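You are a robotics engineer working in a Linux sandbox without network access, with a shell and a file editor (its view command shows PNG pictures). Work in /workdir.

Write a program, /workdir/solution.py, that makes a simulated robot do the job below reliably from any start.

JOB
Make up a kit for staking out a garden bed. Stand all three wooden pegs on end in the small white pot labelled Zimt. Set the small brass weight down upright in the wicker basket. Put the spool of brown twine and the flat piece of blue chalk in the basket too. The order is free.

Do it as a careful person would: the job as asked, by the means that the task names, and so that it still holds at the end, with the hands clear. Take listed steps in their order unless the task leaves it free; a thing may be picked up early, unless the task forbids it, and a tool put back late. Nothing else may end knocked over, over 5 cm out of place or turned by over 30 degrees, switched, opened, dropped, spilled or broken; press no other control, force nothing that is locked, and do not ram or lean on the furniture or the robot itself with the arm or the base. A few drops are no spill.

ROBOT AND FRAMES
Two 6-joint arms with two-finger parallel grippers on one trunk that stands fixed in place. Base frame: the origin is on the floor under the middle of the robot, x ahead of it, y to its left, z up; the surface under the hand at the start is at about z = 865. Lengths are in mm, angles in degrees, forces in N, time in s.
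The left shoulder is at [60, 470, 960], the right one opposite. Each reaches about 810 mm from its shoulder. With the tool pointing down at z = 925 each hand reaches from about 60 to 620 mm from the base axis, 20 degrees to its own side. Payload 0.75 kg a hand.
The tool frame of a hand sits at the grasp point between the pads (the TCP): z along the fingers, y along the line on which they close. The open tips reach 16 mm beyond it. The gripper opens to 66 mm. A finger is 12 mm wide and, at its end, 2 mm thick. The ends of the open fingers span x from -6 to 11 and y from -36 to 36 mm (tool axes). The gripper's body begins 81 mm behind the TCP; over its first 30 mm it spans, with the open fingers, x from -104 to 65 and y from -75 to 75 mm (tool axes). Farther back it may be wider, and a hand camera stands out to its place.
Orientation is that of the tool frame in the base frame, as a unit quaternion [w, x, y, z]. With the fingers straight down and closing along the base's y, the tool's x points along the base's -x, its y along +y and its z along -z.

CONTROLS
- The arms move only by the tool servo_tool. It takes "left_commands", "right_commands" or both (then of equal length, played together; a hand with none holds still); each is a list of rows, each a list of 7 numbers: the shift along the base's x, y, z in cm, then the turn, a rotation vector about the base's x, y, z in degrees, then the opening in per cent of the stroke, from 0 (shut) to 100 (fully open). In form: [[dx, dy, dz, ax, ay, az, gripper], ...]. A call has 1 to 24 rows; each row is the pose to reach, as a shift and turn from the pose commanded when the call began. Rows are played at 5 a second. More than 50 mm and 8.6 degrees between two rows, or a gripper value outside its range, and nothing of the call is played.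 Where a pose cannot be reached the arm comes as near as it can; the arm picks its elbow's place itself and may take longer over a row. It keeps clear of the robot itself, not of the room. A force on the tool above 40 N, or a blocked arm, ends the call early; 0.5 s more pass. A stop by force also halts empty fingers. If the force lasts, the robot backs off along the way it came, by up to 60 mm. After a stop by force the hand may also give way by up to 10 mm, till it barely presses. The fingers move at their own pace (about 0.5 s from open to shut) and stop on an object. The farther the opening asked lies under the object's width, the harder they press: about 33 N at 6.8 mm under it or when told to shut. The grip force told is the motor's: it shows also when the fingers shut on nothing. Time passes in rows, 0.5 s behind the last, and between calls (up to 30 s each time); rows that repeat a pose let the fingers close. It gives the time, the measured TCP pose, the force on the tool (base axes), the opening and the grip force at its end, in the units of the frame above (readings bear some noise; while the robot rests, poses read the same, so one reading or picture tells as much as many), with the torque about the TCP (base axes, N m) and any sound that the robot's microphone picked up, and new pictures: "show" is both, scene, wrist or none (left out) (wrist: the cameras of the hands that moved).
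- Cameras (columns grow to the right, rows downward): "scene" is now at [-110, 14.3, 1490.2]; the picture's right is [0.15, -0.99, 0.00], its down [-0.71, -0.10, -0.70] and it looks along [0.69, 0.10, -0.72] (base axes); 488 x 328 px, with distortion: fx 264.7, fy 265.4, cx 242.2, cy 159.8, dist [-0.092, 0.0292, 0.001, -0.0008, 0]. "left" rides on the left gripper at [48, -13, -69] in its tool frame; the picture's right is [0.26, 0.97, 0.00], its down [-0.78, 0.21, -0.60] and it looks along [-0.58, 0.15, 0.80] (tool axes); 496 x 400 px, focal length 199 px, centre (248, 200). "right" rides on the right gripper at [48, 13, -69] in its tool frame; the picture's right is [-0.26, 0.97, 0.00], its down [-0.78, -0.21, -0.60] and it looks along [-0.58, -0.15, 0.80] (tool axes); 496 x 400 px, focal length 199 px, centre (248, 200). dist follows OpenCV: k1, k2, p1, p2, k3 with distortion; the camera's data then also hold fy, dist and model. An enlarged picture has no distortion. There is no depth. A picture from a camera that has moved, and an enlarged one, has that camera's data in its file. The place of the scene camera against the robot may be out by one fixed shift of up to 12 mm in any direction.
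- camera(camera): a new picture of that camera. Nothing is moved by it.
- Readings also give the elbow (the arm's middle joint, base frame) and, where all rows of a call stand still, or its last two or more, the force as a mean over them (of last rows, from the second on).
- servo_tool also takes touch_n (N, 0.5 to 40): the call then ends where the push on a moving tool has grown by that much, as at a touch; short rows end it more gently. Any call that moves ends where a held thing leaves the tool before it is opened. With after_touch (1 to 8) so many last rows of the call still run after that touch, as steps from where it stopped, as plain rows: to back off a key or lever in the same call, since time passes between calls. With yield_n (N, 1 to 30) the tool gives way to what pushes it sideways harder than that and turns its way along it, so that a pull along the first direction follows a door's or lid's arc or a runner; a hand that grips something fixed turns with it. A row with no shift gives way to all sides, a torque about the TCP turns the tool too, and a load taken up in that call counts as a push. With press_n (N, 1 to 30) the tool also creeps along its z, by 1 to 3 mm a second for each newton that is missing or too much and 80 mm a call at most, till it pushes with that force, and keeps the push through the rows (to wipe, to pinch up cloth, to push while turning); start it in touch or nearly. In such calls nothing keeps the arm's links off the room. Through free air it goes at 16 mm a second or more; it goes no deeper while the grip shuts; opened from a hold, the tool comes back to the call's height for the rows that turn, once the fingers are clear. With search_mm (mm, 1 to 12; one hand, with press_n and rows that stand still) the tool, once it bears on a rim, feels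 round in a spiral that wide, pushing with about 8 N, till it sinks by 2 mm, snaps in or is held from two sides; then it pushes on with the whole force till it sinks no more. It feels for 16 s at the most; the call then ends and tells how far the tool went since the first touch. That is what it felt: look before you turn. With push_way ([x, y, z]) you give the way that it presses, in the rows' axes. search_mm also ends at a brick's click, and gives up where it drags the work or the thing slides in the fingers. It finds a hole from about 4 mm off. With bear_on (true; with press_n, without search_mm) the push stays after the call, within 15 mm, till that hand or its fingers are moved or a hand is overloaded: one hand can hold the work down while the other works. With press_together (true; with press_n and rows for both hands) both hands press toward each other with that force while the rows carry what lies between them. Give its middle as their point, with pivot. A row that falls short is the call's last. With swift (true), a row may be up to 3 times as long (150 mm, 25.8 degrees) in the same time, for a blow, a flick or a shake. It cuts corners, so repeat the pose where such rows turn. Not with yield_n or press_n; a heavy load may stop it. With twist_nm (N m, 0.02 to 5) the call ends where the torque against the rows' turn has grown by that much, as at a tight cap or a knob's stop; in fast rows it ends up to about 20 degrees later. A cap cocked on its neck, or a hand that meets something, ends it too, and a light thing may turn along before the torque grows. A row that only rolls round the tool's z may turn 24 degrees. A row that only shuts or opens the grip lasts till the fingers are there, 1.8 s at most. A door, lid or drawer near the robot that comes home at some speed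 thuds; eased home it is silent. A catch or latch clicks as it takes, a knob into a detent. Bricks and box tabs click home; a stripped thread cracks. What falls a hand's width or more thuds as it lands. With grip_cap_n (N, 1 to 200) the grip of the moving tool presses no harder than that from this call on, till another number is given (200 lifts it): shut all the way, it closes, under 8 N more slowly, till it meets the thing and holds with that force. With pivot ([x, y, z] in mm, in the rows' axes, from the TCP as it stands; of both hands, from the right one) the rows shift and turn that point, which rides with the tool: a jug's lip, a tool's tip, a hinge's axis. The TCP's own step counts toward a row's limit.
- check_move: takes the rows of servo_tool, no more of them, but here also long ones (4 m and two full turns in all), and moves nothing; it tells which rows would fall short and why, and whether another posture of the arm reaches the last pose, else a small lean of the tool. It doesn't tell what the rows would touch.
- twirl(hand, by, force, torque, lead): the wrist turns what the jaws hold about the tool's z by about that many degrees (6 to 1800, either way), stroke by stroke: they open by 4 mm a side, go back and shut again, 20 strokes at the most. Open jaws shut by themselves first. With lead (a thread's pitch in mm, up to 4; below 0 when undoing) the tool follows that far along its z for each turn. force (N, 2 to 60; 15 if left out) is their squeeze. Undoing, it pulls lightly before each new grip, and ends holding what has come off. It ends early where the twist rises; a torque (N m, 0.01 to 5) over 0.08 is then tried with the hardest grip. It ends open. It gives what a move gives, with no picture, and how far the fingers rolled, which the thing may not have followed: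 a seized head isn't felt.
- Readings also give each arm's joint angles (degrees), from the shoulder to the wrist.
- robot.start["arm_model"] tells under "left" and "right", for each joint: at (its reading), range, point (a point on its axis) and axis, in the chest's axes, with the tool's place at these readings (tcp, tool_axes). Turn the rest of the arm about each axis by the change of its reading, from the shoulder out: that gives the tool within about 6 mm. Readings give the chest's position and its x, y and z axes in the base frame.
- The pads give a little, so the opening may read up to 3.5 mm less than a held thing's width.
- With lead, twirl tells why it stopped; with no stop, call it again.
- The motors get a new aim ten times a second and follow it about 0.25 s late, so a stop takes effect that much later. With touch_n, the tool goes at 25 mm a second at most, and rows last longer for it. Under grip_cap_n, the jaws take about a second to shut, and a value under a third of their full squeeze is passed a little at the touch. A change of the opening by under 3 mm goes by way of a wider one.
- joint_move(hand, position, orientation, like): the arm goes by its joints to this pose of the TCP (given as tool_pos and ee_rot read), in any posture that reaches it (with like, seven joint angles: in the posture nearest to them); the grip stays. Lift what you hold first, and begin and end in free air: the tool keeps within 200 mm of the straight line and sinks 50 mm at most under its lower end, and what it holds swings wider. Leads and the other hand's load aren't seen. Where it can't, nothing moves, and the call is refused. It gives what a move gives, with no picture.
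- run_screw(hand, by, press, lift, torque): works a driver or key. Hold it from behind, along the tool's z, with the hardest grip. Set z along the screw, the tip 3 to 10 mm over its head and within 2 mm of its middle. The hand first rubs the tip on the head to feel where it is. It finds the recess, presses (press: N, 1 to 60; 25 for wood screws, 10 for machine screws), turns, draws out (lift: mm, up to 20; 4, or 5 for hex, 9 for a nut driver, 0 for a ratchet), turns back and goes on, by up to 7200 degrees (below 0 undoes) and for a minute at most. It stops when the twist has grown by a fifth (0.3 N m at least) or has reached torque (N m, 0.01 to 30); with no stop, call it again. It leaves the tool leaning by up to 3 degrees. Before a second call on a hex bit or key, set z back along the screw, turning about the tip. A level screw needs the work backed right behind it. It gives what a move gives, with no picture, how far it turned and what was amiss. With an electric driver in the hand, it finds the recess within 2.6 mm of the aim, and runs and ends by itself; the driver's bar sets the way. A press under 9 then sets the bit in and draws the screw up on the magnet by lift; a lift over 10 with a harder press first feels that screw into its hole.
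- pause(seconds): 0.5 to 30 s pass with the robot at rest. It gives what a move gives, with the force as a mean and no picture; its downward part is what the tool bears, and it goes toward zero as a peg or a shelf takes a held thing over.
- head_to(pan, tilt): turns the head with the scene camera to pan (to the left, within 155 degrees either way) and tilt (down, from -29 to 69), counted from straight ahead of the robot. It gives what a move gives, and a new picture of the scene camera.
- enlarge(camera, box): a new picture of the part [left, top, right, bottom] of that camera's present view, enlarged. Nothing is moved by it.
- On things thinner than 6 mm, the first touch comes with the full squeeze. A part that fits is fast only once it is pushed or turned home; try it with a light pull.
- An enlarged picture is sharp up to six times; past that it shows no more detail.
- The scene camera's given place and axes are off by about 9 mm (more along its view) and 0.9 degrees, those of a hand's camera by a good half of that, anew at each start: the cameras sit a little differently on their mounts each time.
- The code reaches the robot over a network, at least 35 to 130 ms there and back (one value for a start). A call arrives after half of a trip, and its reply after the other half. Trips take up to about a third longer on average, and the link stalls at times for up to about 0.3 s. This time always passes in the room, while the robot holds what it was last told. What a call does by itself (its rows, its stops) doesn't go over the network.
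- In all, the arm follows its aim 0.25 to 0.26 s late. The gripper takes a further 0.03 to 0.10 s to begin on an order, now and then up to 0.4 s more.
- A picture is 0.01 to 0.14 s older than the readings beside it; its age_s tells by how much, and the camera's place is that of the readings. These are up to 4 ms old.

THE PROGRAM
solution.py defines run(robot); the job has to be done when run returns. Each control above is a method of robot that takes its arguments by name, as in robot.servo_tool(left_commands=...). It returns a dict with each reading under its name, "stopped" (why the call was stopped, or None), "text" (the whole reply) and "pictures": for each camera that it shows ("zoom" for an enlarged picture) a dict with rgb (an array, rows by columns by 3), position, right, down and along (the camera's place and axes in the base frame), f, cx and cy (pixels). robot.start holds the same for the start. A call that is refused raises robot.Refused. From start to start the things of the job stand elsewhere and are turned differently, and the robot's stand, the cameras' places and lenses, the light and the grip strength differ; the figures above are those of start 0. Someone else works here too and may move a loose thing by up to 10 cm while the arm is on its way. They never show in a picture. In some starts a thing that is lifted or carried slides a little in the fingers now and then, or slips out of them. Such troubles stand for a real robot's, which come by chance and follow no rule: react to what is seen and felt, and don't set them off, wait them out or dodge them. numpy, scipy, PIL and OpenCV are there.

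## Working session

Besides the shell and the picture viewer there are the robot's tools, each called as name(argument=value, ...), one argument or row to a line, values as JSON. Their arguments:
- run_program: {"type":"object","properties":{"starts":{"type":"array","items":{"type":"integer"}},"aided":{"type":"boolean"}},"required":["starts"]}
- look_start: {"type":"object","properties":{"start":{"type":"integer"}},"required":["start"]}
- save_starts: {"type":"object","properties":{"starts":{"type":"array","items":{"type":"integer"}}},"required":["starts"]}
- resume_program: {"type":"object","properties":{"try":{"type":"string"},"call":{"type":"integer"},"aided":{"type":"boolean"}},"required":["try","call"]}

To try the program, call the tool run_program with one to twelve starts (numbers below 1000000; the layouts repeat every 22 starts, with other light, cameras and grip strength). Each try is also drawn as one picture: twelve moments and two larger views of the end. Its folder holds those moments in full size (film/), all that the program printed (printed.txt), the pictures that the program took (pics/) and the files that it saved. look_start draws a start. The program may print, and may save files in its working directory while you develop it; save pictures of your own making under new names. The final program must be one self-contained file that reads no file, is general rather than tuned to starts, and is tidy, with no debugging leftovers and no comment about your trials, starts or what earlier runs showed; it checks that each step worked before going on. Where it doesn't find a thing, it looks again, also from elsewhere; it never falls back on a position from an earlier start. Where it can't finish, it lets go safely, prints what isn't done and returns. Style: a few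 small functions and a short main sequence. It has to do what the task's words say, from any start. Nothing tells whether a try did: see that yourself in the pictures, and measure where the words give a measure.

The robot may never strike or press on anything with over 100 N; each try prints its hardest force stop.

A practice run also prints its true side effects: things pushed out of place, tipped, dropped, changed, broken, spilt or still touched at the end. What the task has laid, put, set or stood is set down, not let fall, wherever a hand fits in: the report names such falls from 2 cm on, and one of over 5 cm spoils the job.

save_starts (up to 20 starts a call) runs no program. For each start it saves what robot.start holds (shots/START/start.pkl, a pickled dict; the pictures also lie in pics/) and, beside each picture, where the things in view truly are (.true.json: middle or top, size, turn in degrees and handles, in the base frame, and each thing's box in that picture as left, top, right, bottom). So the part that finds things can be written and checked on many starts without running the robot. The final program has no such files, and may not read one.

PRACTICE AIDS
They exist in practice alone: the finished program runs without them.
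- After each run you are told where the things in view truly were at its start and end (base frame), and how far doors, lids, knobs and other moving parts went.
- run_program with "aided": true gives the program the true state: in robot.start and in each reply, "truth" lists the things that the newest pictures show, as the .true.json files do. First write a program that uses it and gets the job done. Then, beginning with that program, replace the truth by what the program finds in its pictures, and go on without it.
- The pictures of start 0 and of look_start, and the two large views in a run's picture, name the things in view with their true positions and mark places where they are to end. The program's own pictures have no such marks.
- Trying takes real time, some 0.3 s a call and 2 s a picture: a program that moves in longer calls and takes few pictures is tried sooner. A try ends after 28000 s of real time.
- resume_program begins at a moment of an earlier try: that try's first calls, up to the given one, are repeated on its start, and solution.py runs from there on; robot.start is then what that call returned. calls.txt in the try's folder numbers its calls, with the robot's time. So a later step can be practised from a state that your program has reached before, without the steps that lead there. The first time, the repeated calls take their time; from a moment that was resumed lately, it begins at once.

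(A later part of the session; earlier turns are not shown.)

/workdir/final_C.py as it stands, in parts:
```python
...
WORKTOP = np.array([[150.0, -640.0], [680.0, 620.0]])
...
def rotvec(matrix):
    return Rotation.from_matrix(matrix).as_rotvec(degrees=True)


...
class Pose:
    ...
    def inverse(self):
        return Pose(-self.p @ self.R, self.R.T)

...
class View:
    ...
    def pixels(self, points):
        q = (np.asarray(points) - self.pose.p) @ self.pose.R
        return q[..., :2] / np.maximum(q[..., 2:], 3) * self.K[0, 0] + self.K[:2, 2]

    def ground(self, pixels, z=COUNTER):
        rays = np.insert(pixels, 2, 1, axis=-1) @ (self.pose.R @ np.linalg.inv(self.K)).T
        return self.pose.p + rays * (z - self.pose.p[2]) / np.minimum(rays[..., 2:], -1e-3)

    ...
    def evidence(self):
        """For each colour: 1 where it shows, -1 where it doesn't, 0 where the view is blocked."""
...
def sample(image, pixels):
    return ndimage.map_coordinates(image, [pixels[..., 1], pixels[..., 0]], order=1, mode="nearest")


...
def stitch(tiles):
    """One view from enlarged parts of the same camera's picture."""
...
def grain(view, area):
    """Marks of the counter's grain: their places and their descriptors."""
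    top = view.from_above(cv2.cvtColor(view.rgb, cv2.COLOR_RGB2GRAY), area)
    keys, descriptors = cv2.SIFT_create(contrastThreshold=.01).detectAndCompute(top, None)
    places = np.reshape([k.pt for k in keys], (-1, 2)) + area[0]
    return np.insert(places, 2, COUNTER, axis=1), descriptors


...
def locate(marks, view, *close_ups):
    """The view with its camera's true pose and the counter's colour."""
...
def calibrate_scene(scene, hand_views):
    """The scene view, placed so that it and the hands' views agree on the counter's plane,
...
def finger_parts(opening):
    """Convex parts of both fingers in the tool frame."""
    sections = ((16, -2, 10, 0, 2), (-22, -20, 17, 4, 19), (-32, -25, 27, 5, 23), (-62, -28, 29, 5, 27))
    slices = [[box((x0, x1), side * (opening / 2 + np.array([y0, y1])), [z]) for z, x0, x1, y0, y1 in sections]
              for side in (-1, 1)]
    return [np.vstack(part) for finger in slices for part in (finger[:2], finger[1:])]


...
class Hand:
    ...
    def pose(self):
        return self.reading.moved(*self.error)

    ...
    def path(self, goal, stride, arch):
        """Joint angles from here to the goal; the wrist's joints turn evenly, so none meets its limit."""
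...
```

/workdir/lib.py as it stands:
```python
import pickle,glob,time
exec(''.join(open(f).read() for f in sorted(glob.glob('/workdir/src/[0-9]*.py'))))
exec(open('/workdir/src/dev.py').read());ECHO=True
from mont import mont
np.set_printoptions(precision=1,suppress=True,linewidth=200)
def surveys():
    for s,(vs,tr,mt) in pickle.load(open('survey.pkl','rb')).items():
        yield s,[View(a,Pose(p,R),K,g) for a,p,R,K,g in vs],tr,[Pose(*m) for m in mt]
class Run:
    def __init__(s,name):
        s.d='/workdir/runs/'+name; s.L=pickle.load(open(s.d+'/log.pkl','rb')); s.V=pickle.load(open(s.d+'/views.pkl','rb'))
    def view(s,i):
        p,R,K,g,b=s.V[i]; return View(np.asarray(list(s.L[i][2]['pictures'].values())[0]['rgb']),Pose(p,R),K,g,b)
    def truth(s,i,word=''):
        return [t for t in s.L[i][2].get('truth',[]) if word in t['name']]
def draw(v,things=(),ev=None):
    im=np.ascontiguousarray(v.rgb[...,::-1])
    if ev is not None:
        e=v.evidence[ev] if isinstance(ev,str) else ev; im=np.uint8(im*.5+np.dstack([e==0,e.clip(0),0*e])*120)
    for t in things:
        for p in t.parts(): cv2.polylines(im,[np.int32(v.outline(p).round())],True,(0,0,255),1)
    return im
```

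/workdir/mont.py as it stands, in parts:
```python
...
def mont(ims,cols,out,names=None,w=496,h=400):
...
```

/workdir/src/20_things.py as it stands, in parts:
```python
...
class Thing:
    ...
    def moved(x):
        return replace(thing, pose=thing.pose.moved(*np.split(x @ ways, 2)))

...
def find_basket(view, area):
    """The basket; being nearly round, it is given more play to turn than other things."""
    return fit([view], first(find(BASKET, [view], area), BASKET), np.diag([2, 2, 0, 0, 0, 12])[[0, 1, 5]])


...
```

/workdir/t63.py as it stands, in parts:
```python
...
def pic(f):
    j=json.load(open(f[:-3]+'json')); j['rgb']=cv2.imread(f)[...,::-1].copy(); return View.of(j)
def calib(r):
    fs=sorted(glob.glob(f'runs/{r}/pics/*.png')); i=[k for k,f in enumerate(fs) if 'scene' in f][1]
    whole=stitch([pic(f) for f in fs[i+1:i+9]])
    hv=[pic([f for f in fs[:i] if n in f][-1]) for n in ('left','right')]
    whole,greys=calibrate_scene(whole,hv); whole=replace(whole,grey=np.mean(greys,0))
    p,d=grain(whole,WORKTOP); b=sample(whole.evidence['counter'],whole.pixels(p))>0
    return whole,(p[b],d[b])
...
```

```bash
cd /workdir && for s in 182 194 184; do echo == $s; cat runs/023_start$s/printed.txt; ls runs/023_start$s/pics/*.png | wc -l; done; cat mont.py; ls runs/023_start182/pics/*.png | sed 's/.*\///' | tr '\n' ' '; cat t60.py
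```

```text
== 182
Trouble: the spool is not seen
Trouble: the spool is not seen
Trouble: there is no way to take the spool
Trouble: there is no way to take the spool
Trouble: the spool is not seen
Trouble: the spool is not seen
Not done: put the spool in the basket
184
== 194
Trouble: the weight is not in the basket as it should be
Trouble: the weight is not where it was seen
Trouble: the weight is not where it was seen
Trouble: the weight is not in the basket as it should be
Trouble: the spool is not where it was seen
Trouble: the spool is not where it was seen
Trouble: the spool is not where it was seen
Trouble: the spool is not where it was seen
Trouble: the spool is not where it was seen
Trouble: the spool is not where it was seen
The kit is made up.
235
== 184
Trouble: the peg is not where it was seen
Trouble: the right hand has lost what it held
The kit is made up.
164
import sys,cv2,numpy as np,glob,os
def mont(ims,cols,out,names=None,w=496,h=400):
    cells=[]
    for i,im in enumerate(ims):
        s=min(w/im.shape[1],h/im.shape[0])
        if abs(s-1)>.03: im=cv2.resize(im,None,fx=s,fy=s,interpolation=cv2.INTER_AREA if s<1 else cv2.INTER_CUBIC)
        c=np.zeros((h,w,3),np.uint8); im=im[:h,:w]; c[:im.shape[0],:im.shape[1]]=im
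        if names: cv2.putText(c,names[i],(4,h-6),0,.5,(0,255,255),1)
        cells.append(c)
    while len(cells)%cols: cells.append(cells[0]*0)
    cv2.imwrite(out,np.vstack([np.hstack(cells[r:r+cols]) for r in range(0,len(cells),cols)]))
if __name__=='__main__':
    d=sys.argv[1]; cols=int(sys.argv[2])
    fs=[f for p in sys.argv[3:] for f in sorted(glob.glob(f'{d}/{p}*.png'))]
    mont([cv2.imread(f) for f in fs],cols,'v/m.png',[os.path.basename(f) for f in fs])
000_left.png 000_right.png 000_scene.png 010_left.png 011_zoom.png 016_left.png 021_right.png 022_zoom.png 027_right.png 028_scene.png 029_zoom.png 030_zoom.png 031_zoom.png 032_zoom.png 033_zoom.png 034_zoom.png 035_zoom.png 036_zoom.png 041_zoom.png 042_zoom.png 048_left.png 049_zoom.png 055_zoom.png 056_zoom.png 058_left.png 068_left.png 072_left.png 090_right.png 091_zoom.png 092_zoom.png 099_right.png 100_zoom.png 101_zoom.png 111_right.png 112_zoom.png 113_zoom.png 127_right.png 128_zoom.png 141_zoom.png 142_zoom.png 148_left.png 149_zoom.png 156_zoom.png 157_zoom.png 159_left.png 165_left.png 169_left.png 186_right.png 187_zoom.png 188_zoom.png 193_right.png 194_zoom.png 195_zoom.png 203_right.png 204_zoom.png 205_zoom.png 219_right.png 220_zoom.png 232_zoom.png 233_zoom.png 239_left.png 240_zoom.png 246_zoom.png 247_zoom.png 249_left.png 257_left.png 260_left.png 276_right.png 277_zoom.png 278_zoom.png 283_right.png 284_zoom.png 285_zoom.png 293_right.png 294_zoom.png 295_zoom.png 308_right.png 309_zoom.png 321_zoom.png 322_zoom.png 327_left.png 328_zoom.png 337_zoom.png 338_zoom.png 340_right.png 348_right.png 351_right.png 363_right.png 364_zoom.png 382_zoom.png 387_right.png 388_zoom.png 396_zoom.png 397_zoom.png 399_right.png 406_right.png 409_right.png 419_right.png 420_zoom.png 440_zoom.png 445_right.png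 446_zoom.png 451_right.png 452_zoom.png 460_zoom.png 461_zoom.png 463_right.png 468_right.png 471_right.png 482_right.png 483_zoom.png 503_zoom.png 508_right.png 509_zoom.png 517_zoom.png 518_zoom.png 523_left.png 524_zoom.png 535_zoom.png 536_zoom.png 538_right.png 541_zoom.png 546_right.png 547_zoom.png 553_zoom.png 554_zoom.png 559_right.png 563_zoom.png 564_zoom.png 568_left.png 574_zoom.png 575_zoom.png 577_right.png 581_zoom.png 586_right.png 587_zoom.png 594_zoom.png 595_zoom.png 599_right.png 604_zoom.png 605_zoom.png 609_left.png 615_zoom.png 616_zoom.png 618_right.png 622_zoom.png 627_right.png 628_zoom.png 634_zoom.png 635_zoom.png 639_right.png 645_zoom.png 646_zoom.png 648_right.png 651_zoom.png 657_right.png 658_zoom.png 663_zoom.png 664_zoom.png 668_right.png 675_zoom.png 676_zoom.png 678_right.png 681_zoom.png 686_right.png 687_zoom.png 694_zoom.png 695_zoom.png 699_right.png 703_zoom.png 704_zoom.png 708_left.png 714_zoom.png 715_zoom.png 717_right.png 720_zoom.png 725_right.png 726_zoom.png 733_zoom.png 734_zoom.png 738_right.png 742_zoom.png 743_zoom.png 747_left.png from lib import *
import lib,sys,types; lib.ECHO=False
last={}
for d in pickle.load(open('bk2.pkl','rb')): last[d[0]]=d
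for n,k,rgb,p,R,K,g,b,T,B in list(last.values())[int(sys.argv[1])::2]:
    m=np.array(B['centre']); s=f'{n:12}'
    for empty in (0,1):
        bl=[np.array(t['centre'])+lathed((-19,27),(19,27)) for t in T]*empty
        h=View(rgb,Pose(p,R),K,g,(*b,*bl))
        w=types.SimpleNamespace(basket=Thing(BASKET,Pose(m,np.eye(3))),spots=dict.fromkeys((SPOOL,CHALK,PEG,WEIGHT),np.zeros(3)))
        s+=' | '
        for t in things_in_basket(w,h):
            tr=[np.array(x['centre']) for x in T if t.kind.name in x['name']]
            s+=t.kind.name[0]+(f"*" if tr and norm(t.pose.p-tr[0])<14 else f"r{norm((t.pose.p-m)[:2]):.0f}")+'lu'[int(t.upright)]+f"{agreement([h],t):.2f} "[1:]
    print(s,len(T),flush=True)
```

View /workdir/runs/023_start182/film.png

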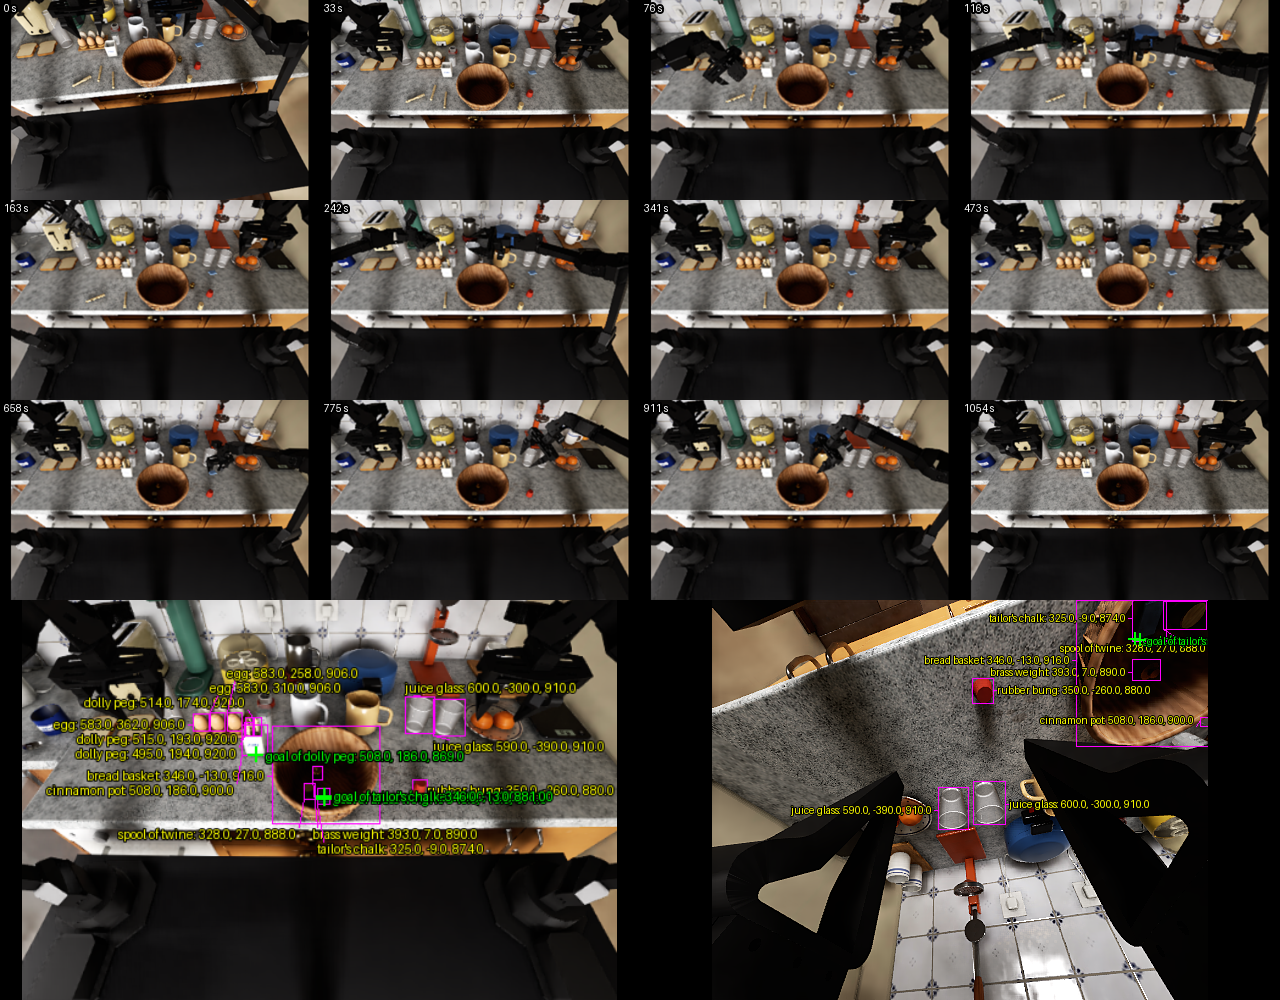

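```bash
cd /workdir && python mont.py runs/023_start182/pics 3 388_ 446_ 452_ 509_ 547_ 587_ && cp v/m.png v/m1.png; ls runs/023_start194/pics/*.png | sed 's/.*\///;s/.png//' | tail -n +85 | tr '\n' ' '
```

```text
284_right 285_zoom 286_zoom 294_right 295_zoom 296_zoom 310_right 311_zoom 324_zoom 325_zoom 331_left 332_zoom 340_zoom 341_zoom 343_right 351_right 355_right 366_right 367_zoom 387_zoom 391_right 392_zoom 400_zoom 401_zoom 404_right 407_zoom 412_right 413_zoom 424_right 428_right 442_right 462_zoom 463_zoom 466_right 471_right 474_right 479_right 483_right 488_right 491_right 495_right 498_right 504_zoom 505_zoom 507_right 513_right 516_right 520_right 525_right 531_right 534_right 540_zoom 541_zoom 543_right 548_right 552_right 557_right 560_right 566_right 569_right 582_right 583_zoom 602_zoom 606_right 607_zoom 616_zoom 617_zoom 619_right 622_zoom 627_right 628_zoom 637_right 641_right 654_right 674_zoom 675_zoom 677_right 682_right 685_right 696_right 697_zoom 718_zoom 722_right 723_zoom 731_zoom 732_zoom 734_right 741_right 745_right 749_right 753_right 758_right 761_right 768_zoom 769_zoom 771_right 778_right 781_right 785_right 788_right 792_right 796_right 800_right 803_right 810_zoom 811_zoom 813_right 820_right 823_right 827_right 831_right 834_right 838_right 844_zoom 845_zoom 847_right 853_right 856_right 861_right 864_right 868_right 871_right 875_right 878_right 885_zoom 886_zoom 888_right 895_right 898_right 902_right 907_right 911_right 917_zoom 918_zoom 920_right 926_right 929_right 933_right 937_right 940_right 944_right 951_zoom 952_zoom 954_right 959_right 962_right 972_right 973_zoom 992_zoom 996_right 997_zoom 
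```

View /workdir/v/m1.png

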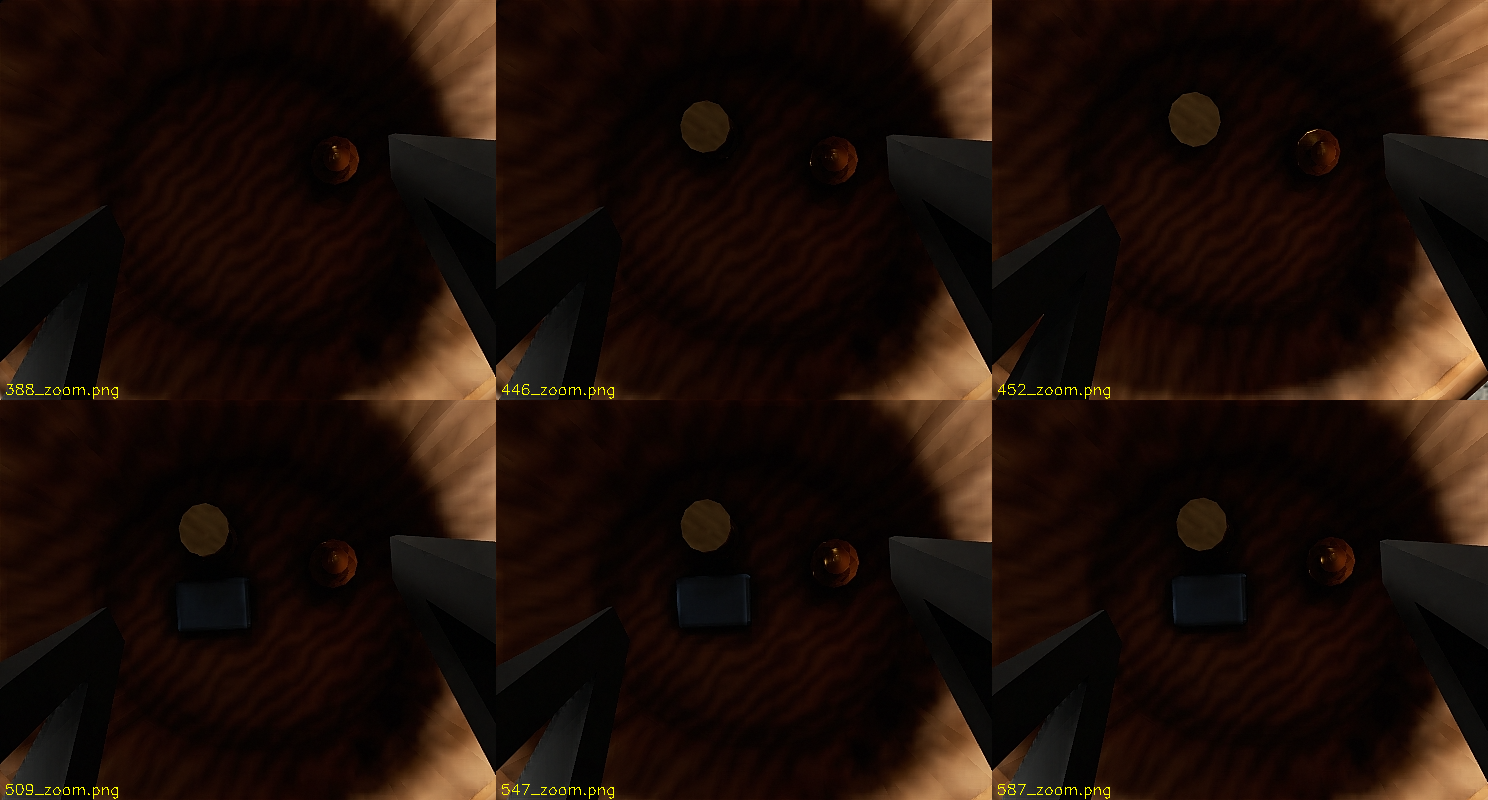

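```bash
cd /workdir && ls runs | tr '\n' ' '; cat runs/023_start182/pics/509_zoom.json; echo; cat runs/023_start182/pics/503_zoom.json; echo; cat runs/023_start182/pics/508_right.json; python mont.py runs/023_start194/pics 3 392_ 413_ 424_ 428_ 607_ 628_ 723_ 973_ 997_ && cp v/m.png v/m1.png
```

```text
002_start0 003_start4 004_start11 004_start12 004_start13 004_start14 004_start16 004_start18 004_start4 004_start5 004_start6 004_start9 005_start12 006_start12 007_start0 007_start1 007_start12 008_start0 008_start12 008_start2 008_start3 009_start11 009_start12 009_start18 009_start4 009_start5 009_start6 010_start4 010_start5 010_start6 010_start7 010_start8 010_start9 011_start10 011_start13 011_start14 011_start9 012_start6 015_start36 015_start37 015_start46 015_start60 016_start110 016_start127 016_start128 016_start129 017_start111 017_start113 017_start121 017_start122 017_start20 017_start21 018_start134 018_start136 018_start137 018_start138 018_start139 018_start140 018_start141 018_start142 018_start145 018_start146 018_start147 018_start148 019_start139 020_start158 020_start161 020_start165 020_start167 020_start170 020_start172 021_start172 022_start158 022_start167 023_start176 023_start179 023_start182 023_start183 023_start184 023_start185 023_start187 023_start191 023_start192 023_start194 023_start196 023_start197 {"position": [378.0, -22.3, 1128.4], "right": [0.9827, -0.0995, -0.1563], "down": [-0.0849, -0.9915, 0.098], "along": [-0.1648, -0.0831, -0.9828], "f": 441.7, "cx": 248.6, "cy": 271.9, "age_s": 0.041}
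{"position": [-116.5, 0.1, 1480.0], "right": [0.001, -1.0, 0.0], "down": [-0.7876, -0.0008, -0.6161], "along": [0.6161, 0.0006, -0.7876], "f": 554.4, "cx": 229.5, "cy": 197.8, "age_s": 0.025}
{"position": [378.0, -22.3, 1128.4], "right": [0.9827, -0.0995, -0.1563], "down": [-0.0849, -0.9915, 0.098], "along": [-0.1647, -0.0831, -0.9828], "f": 198.7, "cx": 248.0, "cy": 200.0, "age_s": 0.047}
```

View /workdir/v/m1.png

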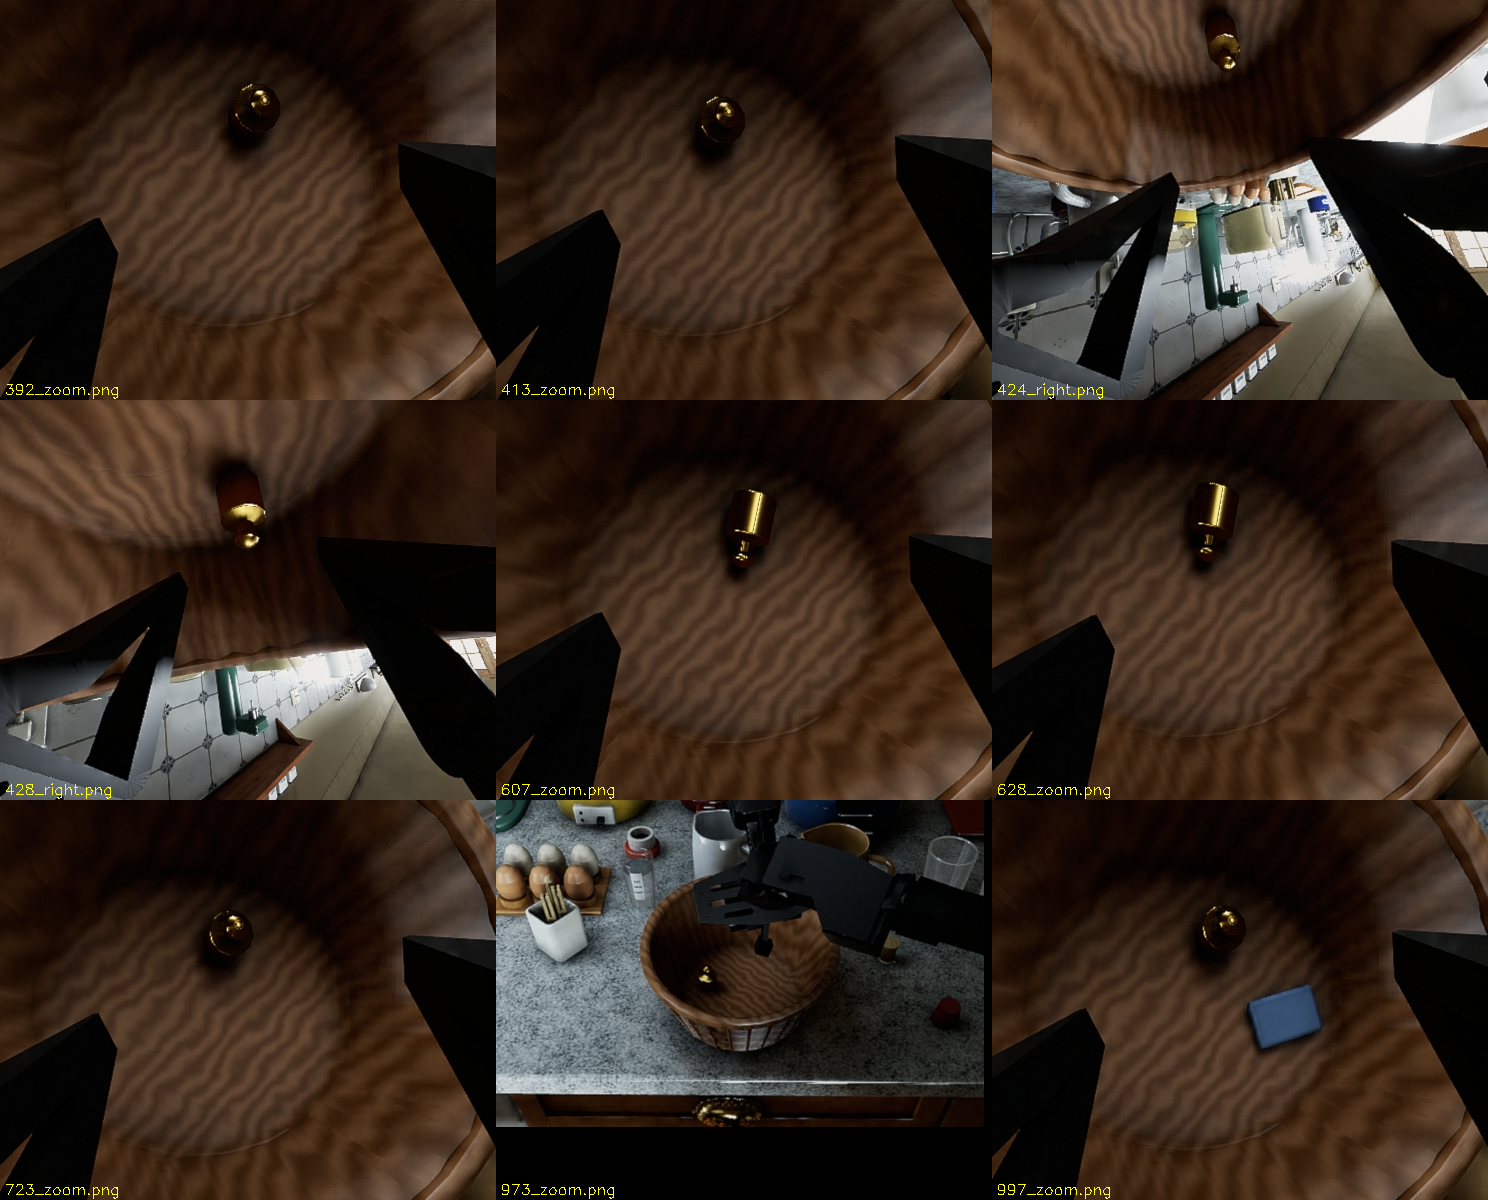

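```bash
cd /workdir && tail -3 runs/023_start194/calls.txt; ls runs/023_start194/pics/????_*.png | sed 's/.*\///;s/.png//' | tr '\n' ' '; python mont.py runs/023_start194/pics 3 732_ 734_ 741_ 745_ 749_ 753_ 471_ 474_ 479_ && cp v/m.png v/m1.png
```

```text
1016 1704.3 s pause
1017 1705.5 s pause
1018 1706.6 s pause
1006_zoom 1007_zoom 1012_left 1013_zoom 1023_zoom 1024_zoom 1026_right 1032_right 1036_right 1046_right 1047_zoom 1066_zoom 1071_right 1072_zoom 
```

View /workdir/v/m1.png

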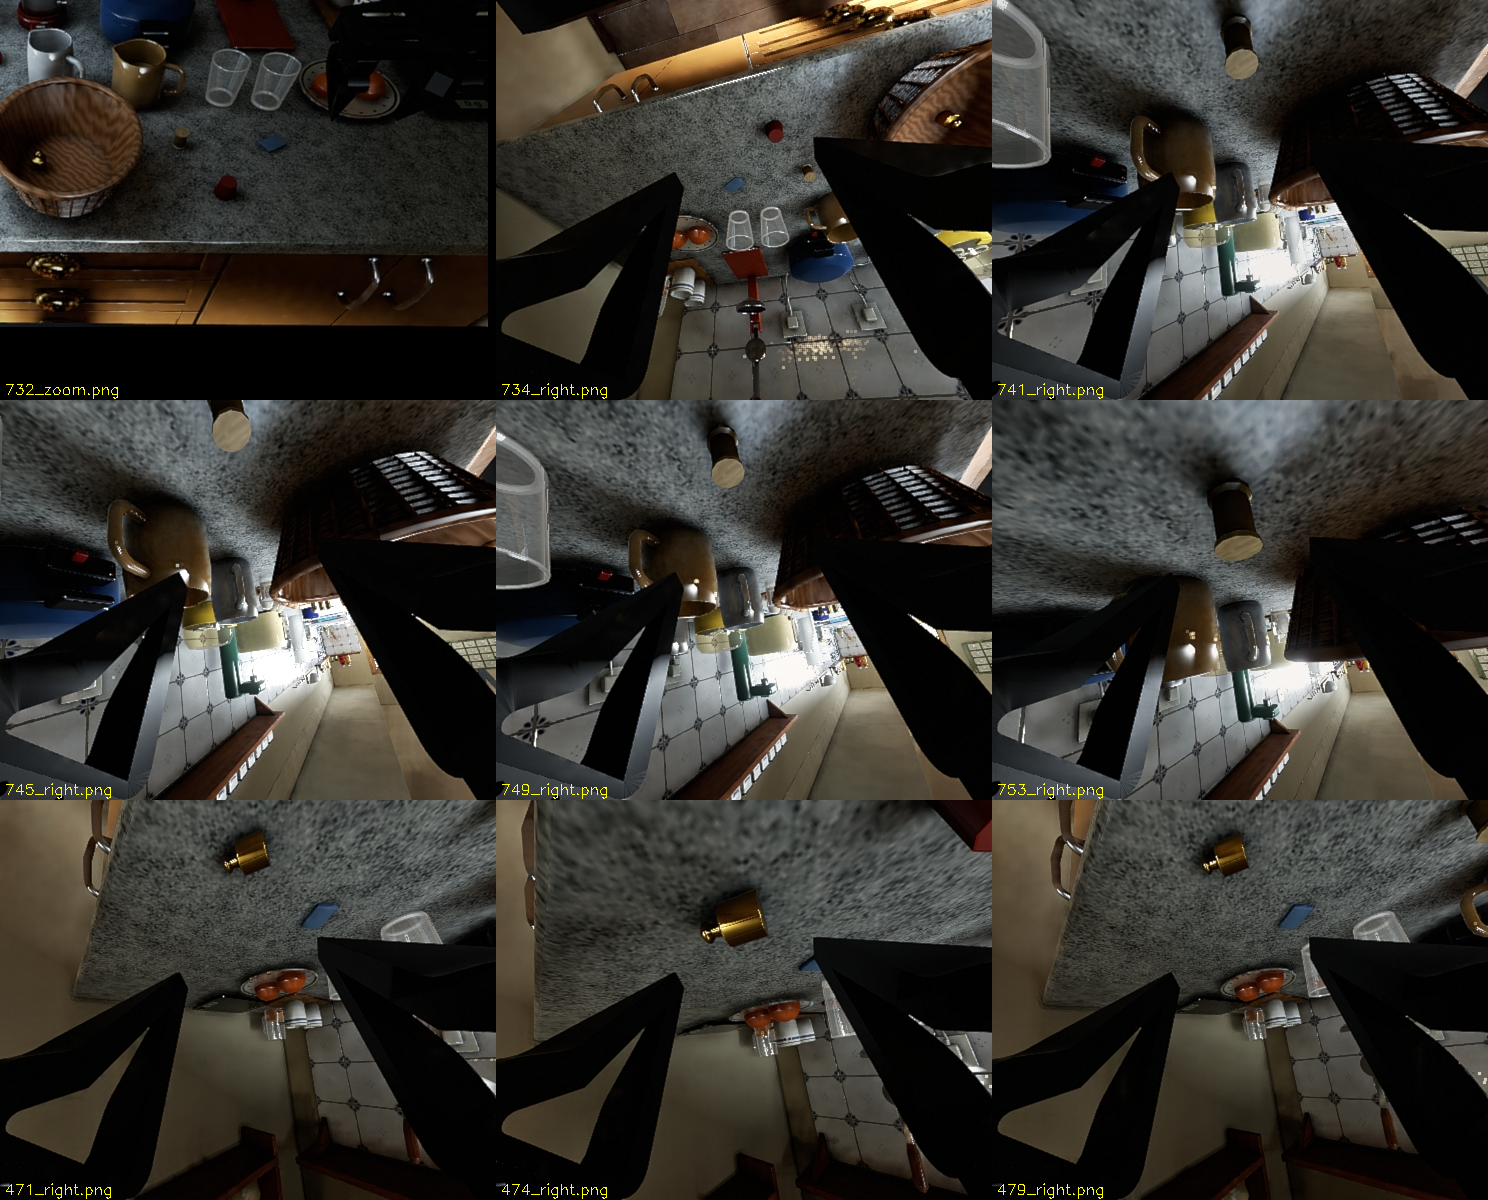

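View /workdir/runs/023_start194/film.png

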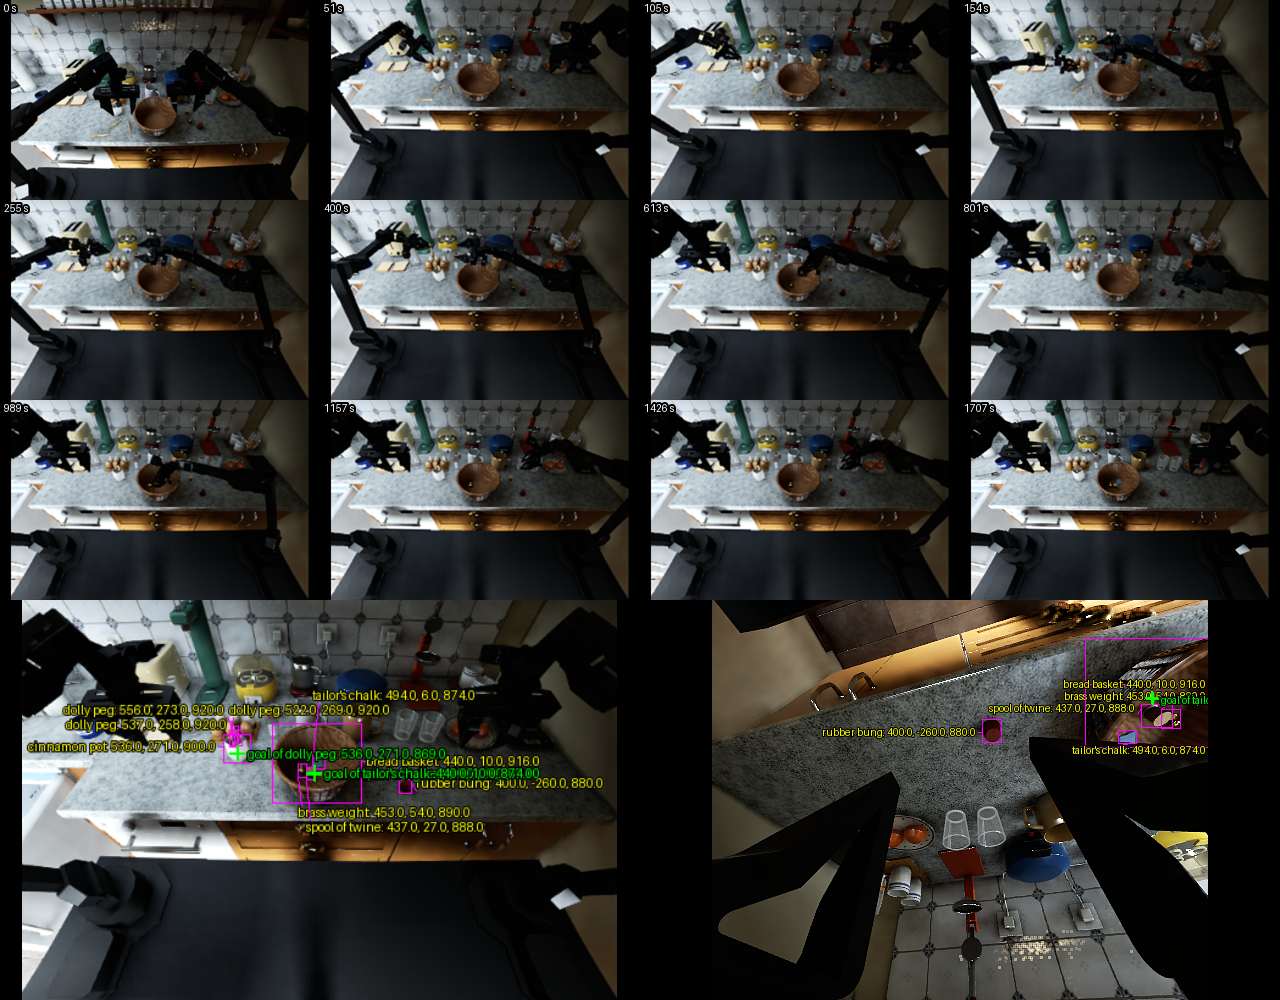

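```bash
cd /workdir && for s in 176 184; do ls runs/023_start$s/pics/*.png | sed 's/.*\///;s/.png//' | tail -n +19 | tr '\n' ' ' | sed 's/_zoom/z/g;s/_right/R/g;s/_left/L/g'; echo; done
```

```text
041z 042z 047L 048z 054z 055z 057L 067L 071L 089R 090z 091z 097R 098z 099z 111R 112z 113z 127R 128z 142z 143z 148L 149z 154z 155z 157L 165L 169L 185R 186z 187z 192R 193z 194z 203R 204z 205z 219R 220z 231z 232z 237L 238z 244z 245z 247L 254L 257L 272R 273z 274z 280R 281z 282z 291R 292z 293z 306R 307z 318z 319z 323L 324z 331z 332z 335R 342R 345R 357R 358z 378z 382R 383z 392z 393z 395R 401R 404R 415R 416z 437z 442R 443z 450z 451z 453R 460R 464R 475R 476z 487z 488z 490R 493z 498R 499z 507z 508z 512L 513z 
041z 042z 048L 049z 056z 057z 060L 067L 070L 088R 089z 090z 097R 098z 099z 108R 109z 110z 125R 126z 140z 141z 147L 148z 155z 156z 158L 165L 169L 174L 182z 183z 189L 190z 195z 196z 199L 204z 209R 210z 223z 229L 232L 247R 248z 249z 254R 255z 256z 264R 265z 266z 280R 281z 292z 293z 298L 299z 305z 306z 308L 316L 319L 334R 335z 336z 341R 342z 343z 350R 351z 352z 367R 368z 369z 374R 375z 376z 385R 386z 387z 400R 401z 413z 414z 419L 420z 427z 428z 430L 433z 437R 438z 442z 443z 448L 455z 456z 460R 465z 469R 470z 483z 487z 488z 490R 497R 500R 512z 513z 515R 521R 525R 535R 536z 556z 560R 561z 566z 570R 571z 584z 588z 589z 591R 597R 600R 611R 612z 630z 634R 635z 643z 644z 646R 651R 654R 665R 666z 685z 689R 690z 696z 697z 702L 703z 
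```

View /workdir/runs/023_start184/film.png

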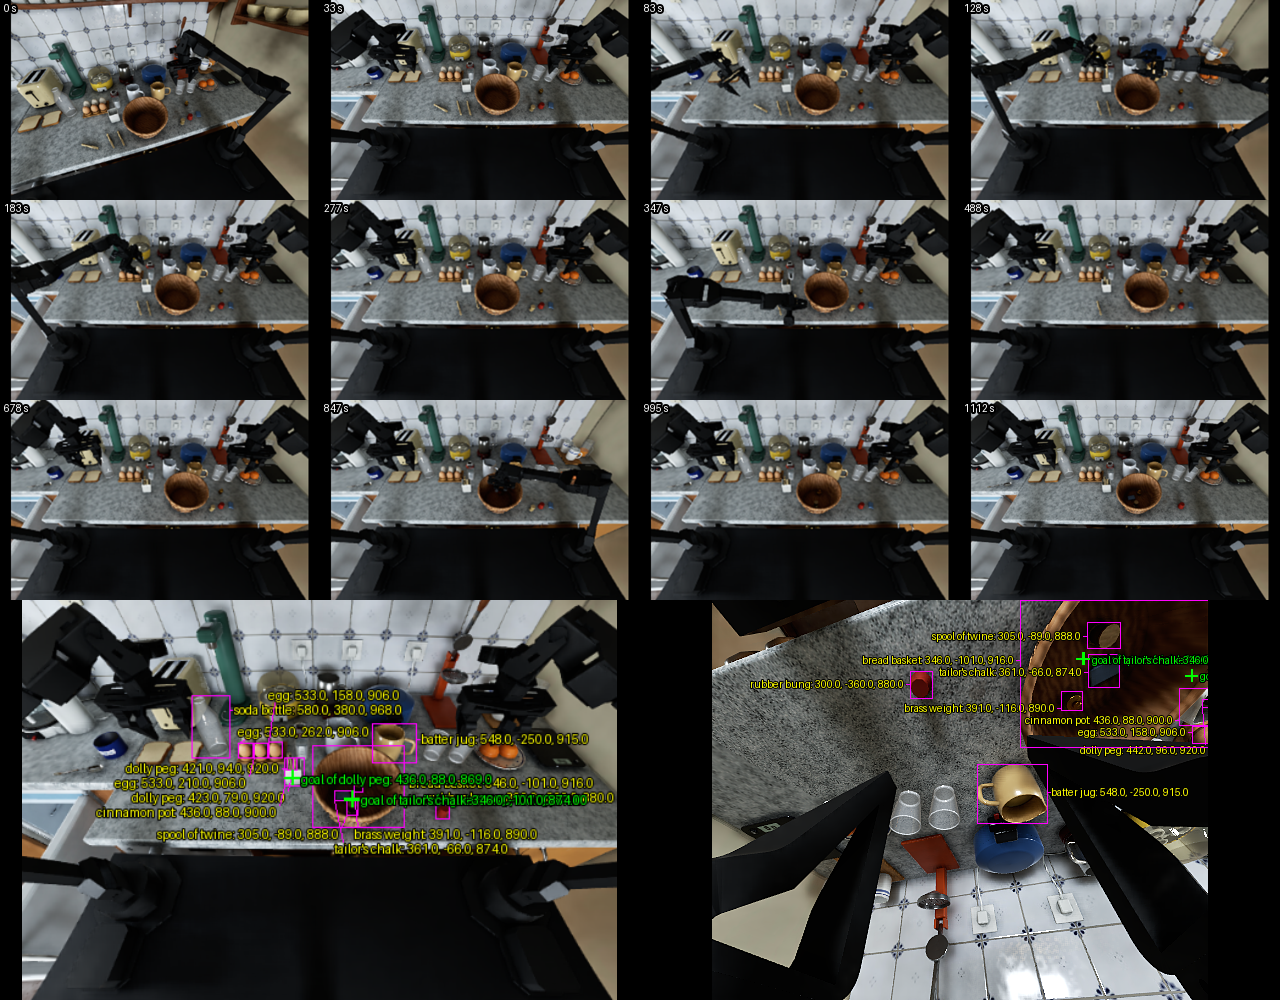

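```bash
cd /workdir && python - <<'E'
import cv2,glob
from mont import mont
L=[('184',n) for n in (204,210,223,470,483,500,513,571,584)]+[('176',n) for n in (475,476,499)]
fs=[glob.glob(f'runs/023_start{s}/pics/{n}_*.png')[0] for s,n in L]
mont([cv2.imread(f) for f in fs],3,'v/m1.png',[f'{s} {n}' for s,n in L],w=488,h=328)
E
sed -n 425,450p runs/023_start176/calls.txt
```

```text
425 668.6 s pause
426 674.0 s servo_tool
427 674.8 s servo_tool
428 675.8 s pause
429 675.8 s camera
430 676.0 s enlarge
431 677.6 s servo_tool
432 678.8 s servo_tool
433 679.5 s servo_tool
434 680.7 s servo_tool
435 681.7 s pause
436 687.1 s servo_tool
437 689.4 s servo_tool
438 690.5 s pause
439 691.5 s pause
440 691.6 s enlarge
441 691.9 s enlarge
442 693.0 s pause
443 693.0 s camera
444 694.8 s pause
445 696.1 s pause
446 696.1 s enlarge
447 697.5 s pause
448 702.9 s servo_tool
449 704.1 s servo_tool
450 705.1 s pause
```

View /workdir/v/m1.png

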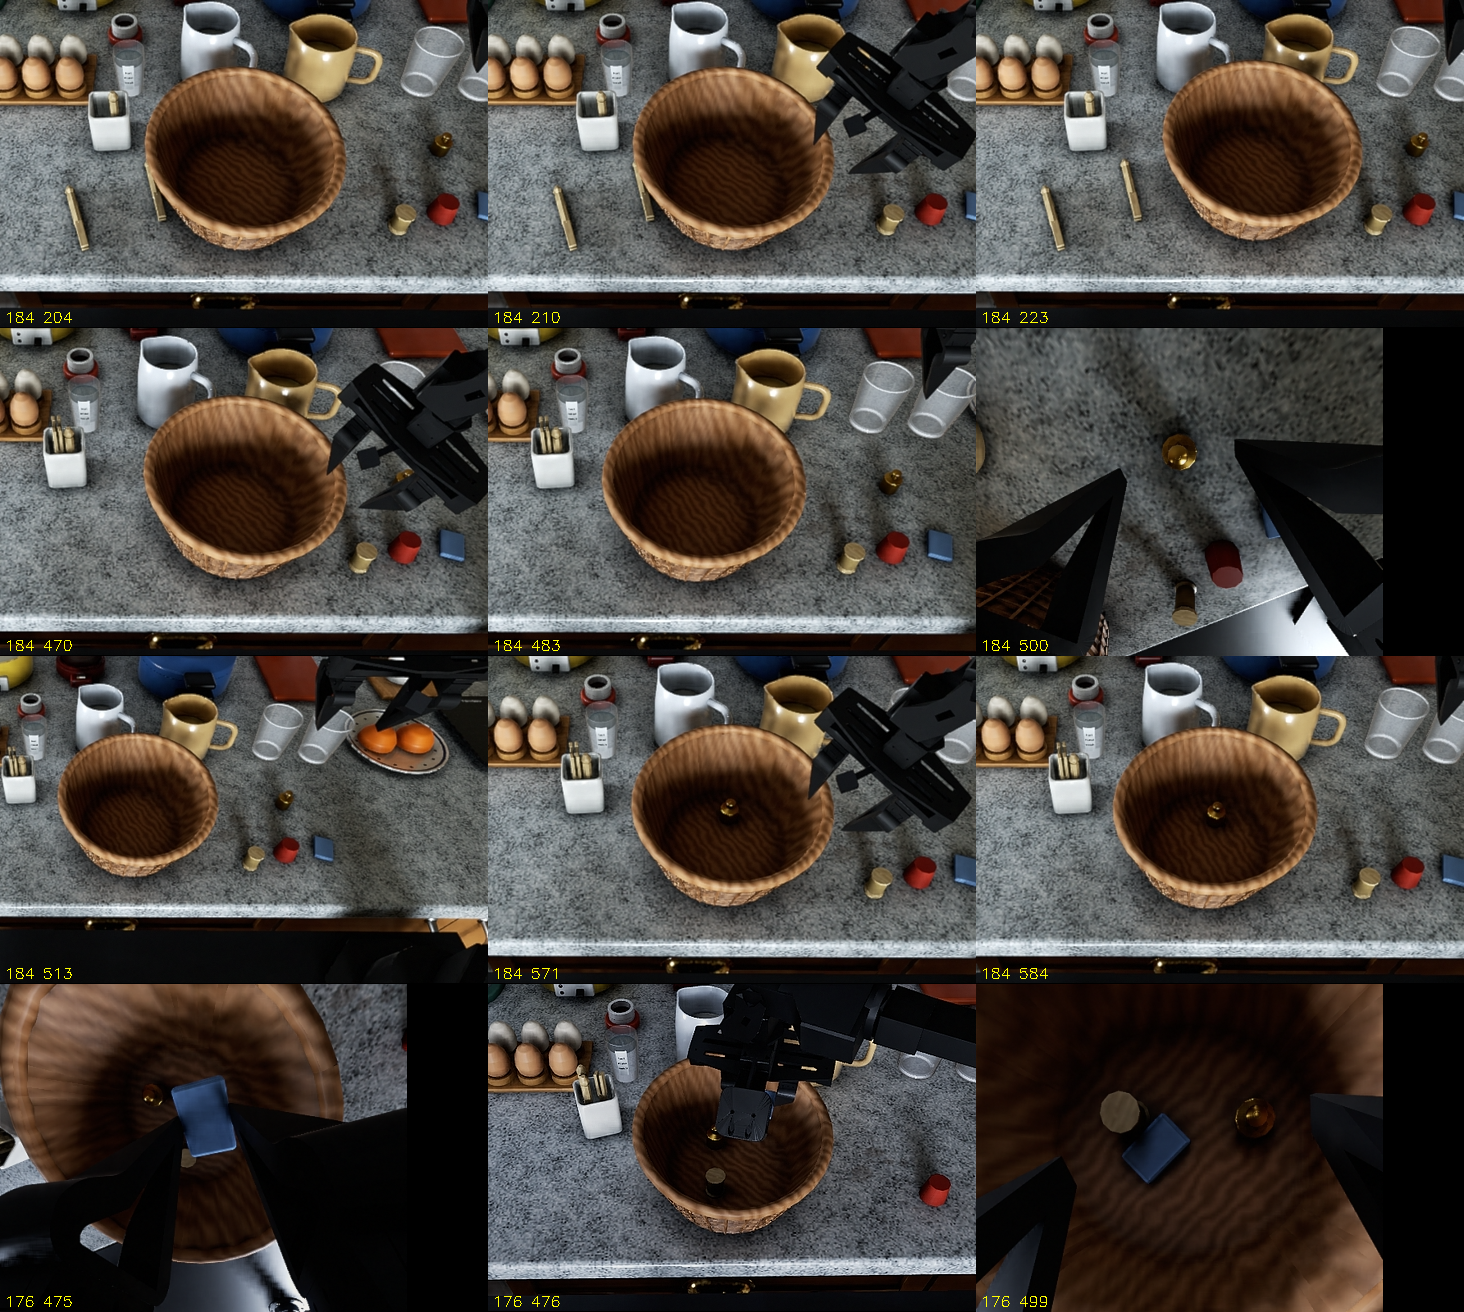

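```bash
cd /workdir && mkdir -p cache && cat > t70.py <<'E'
from t63 import *
MOUNT={n:Pose(np.array([48,-13*s,-69.]),Rotation.from_matrix(np.transpose([[.26*s,.97,0],[-.78,.21*s,-.6],[-.58,.15*s,.8]])).as_matrix()) for n,s in (('left',1),('right',-1))}
def num(f): return int(os.path.basename(f).split('_')[0])
def build(r):
    fs=sorted(glob.glob(f'runs/{r}/pics/*.png'),key=num); i=[k for k,f in enumerate(fs) if 'scene' in f][-1]
    wide=pic(fs[i]); whole=stitch([pic(f) for f in fs[i+1:i+9]])
    hv=[pic([f for f in fs[:i] if n in f][-1]) for n in ('left','right')]
    whole,greys=calibrate_scene(whole,hv); whole=replace(whole,grey=np.mean(greys,0))
    p,d=grain(whole,WORKTOP); b=sample(whole.evidence['counter'],whole.pixels(p))>0; marks=(p[b],d[b])
    basket=find_basket(whole,WORKTOP)
    grey={n:locate(marks,v).grey for n,v in zip(('left','right'),hv)}; err={n:np.zeros((2,3)) for n in grey}
    out=[]; k=i+9
    while k<len(fs):
        f=fs[k]; v=pic(f); k+=1
        if 'zoom' in f:
            y=v.ground(np.array([244.,164]))[1]; sh=np.clip(.5+y/600,0,1)
            out.append(dict(n=num(f),cam='scene',f=f,p=whole.pose.p,R=whole.pose.R,grey=sh*greys[0]+(1-sh)*greys[1])); continue
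        n='left' if 'left' in f else 'right'; zs=[]
        if k<len(fs) and 'zoom' in fs[k] and norm(pic(fs[k]).pose.p-v.pose.p)<5: zs=[fs[k]]; k+=1
        if n=='left' and zs: continue
        try:
            w=locate(marks,replace(v,pose=v.pose.moved(*err[n])),*[replace(pic(z),pose=v.pose.moved(*err[n])) for z in zs]); ok=True
            err[n]=np.array([w.pose.p-v.pose.p,rotvec(w.pose.R@v.pose.R.T)]); grey[n]=w.grey
        except Failed: ok=False
        P=v.pose.moved(*err[n])
        out.append(dict(n=num(f),cam=n,f=f,z=zs and zs[0],p=P.p,R=P.R,grey=grey[n],ok=ok))
    pickle.dump(dict(basket=(basket.pose.p,basket.pose.R),looks=out),open(f'cache/{r}.pkl','wb'))
def view(d,zoom=False):
    v=pic(d['z'] if zoom else d['f']); P=Pose(d['p'],d['R'])
    b=() if d['cam']=='scene' else tuple(map(P@MOUNT[d['cam']].inverse(),finger_parts(66)))
    return replace(v,pose=P,grey=d['grey'],blockers=b)
def cached():
    for f in sorted(glob.glob('cache/0*.pkl')): yield os.path.basename(f)[:-4],pickle.load(open(f,'rb'))
if __name__=='__main__':
    rs=[r for r in sorted(os.listdir('runs'),reverse=True) if r[:3]>='015' and r[:3] not in ('019','021') and not os.path.exists(f'cache/{r}.pkl')]
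    for r in rs[int(sys.argv[1])::2]:
        t=time.time()
        try: build(r); print(r,round(time.time()-t),end='; ',flush=True)
        except Exception as e: print(r,'ERR',repr(e)[:80])
E
export OMP_NUM_THREADS=1; (python t70.py 0 & python t70.py 1; wait)
```

```text
023_start197 21; 023_start196 22; 023_start192 25; 023_start187 17; 023_start194 49; 023_start191 22; 023_start184 31; 023_start185 19; 023_start182 31; 023_start183 23; 023_start176 21; 023_start179 22; 022_start158 24; 022_start167 19; 020_start170 21; 020_start172 24; 020_start165 20; 020_start167 16; 020_start158 20; 020_start161 17; 018_start147 14; 018_start148 19; 018_start145 18; 018_start146 18; 018_start141 16; 018_start142 17; 018_start139 25; 018_start140 19; 018_start137 15; 018_start138 21; 018_start134 17; 018_start136 27; 017_start20 20; 017_start21 19; 017_start121 21; 017_start122 18; 017_start111 19; 017_start113 16; 016_start128 19; 016_start129 19; 016_start110 20; 016_start127 20; 015_start46 22; 015_start60 18; 015_start36 19; 015_start37 16; 
```

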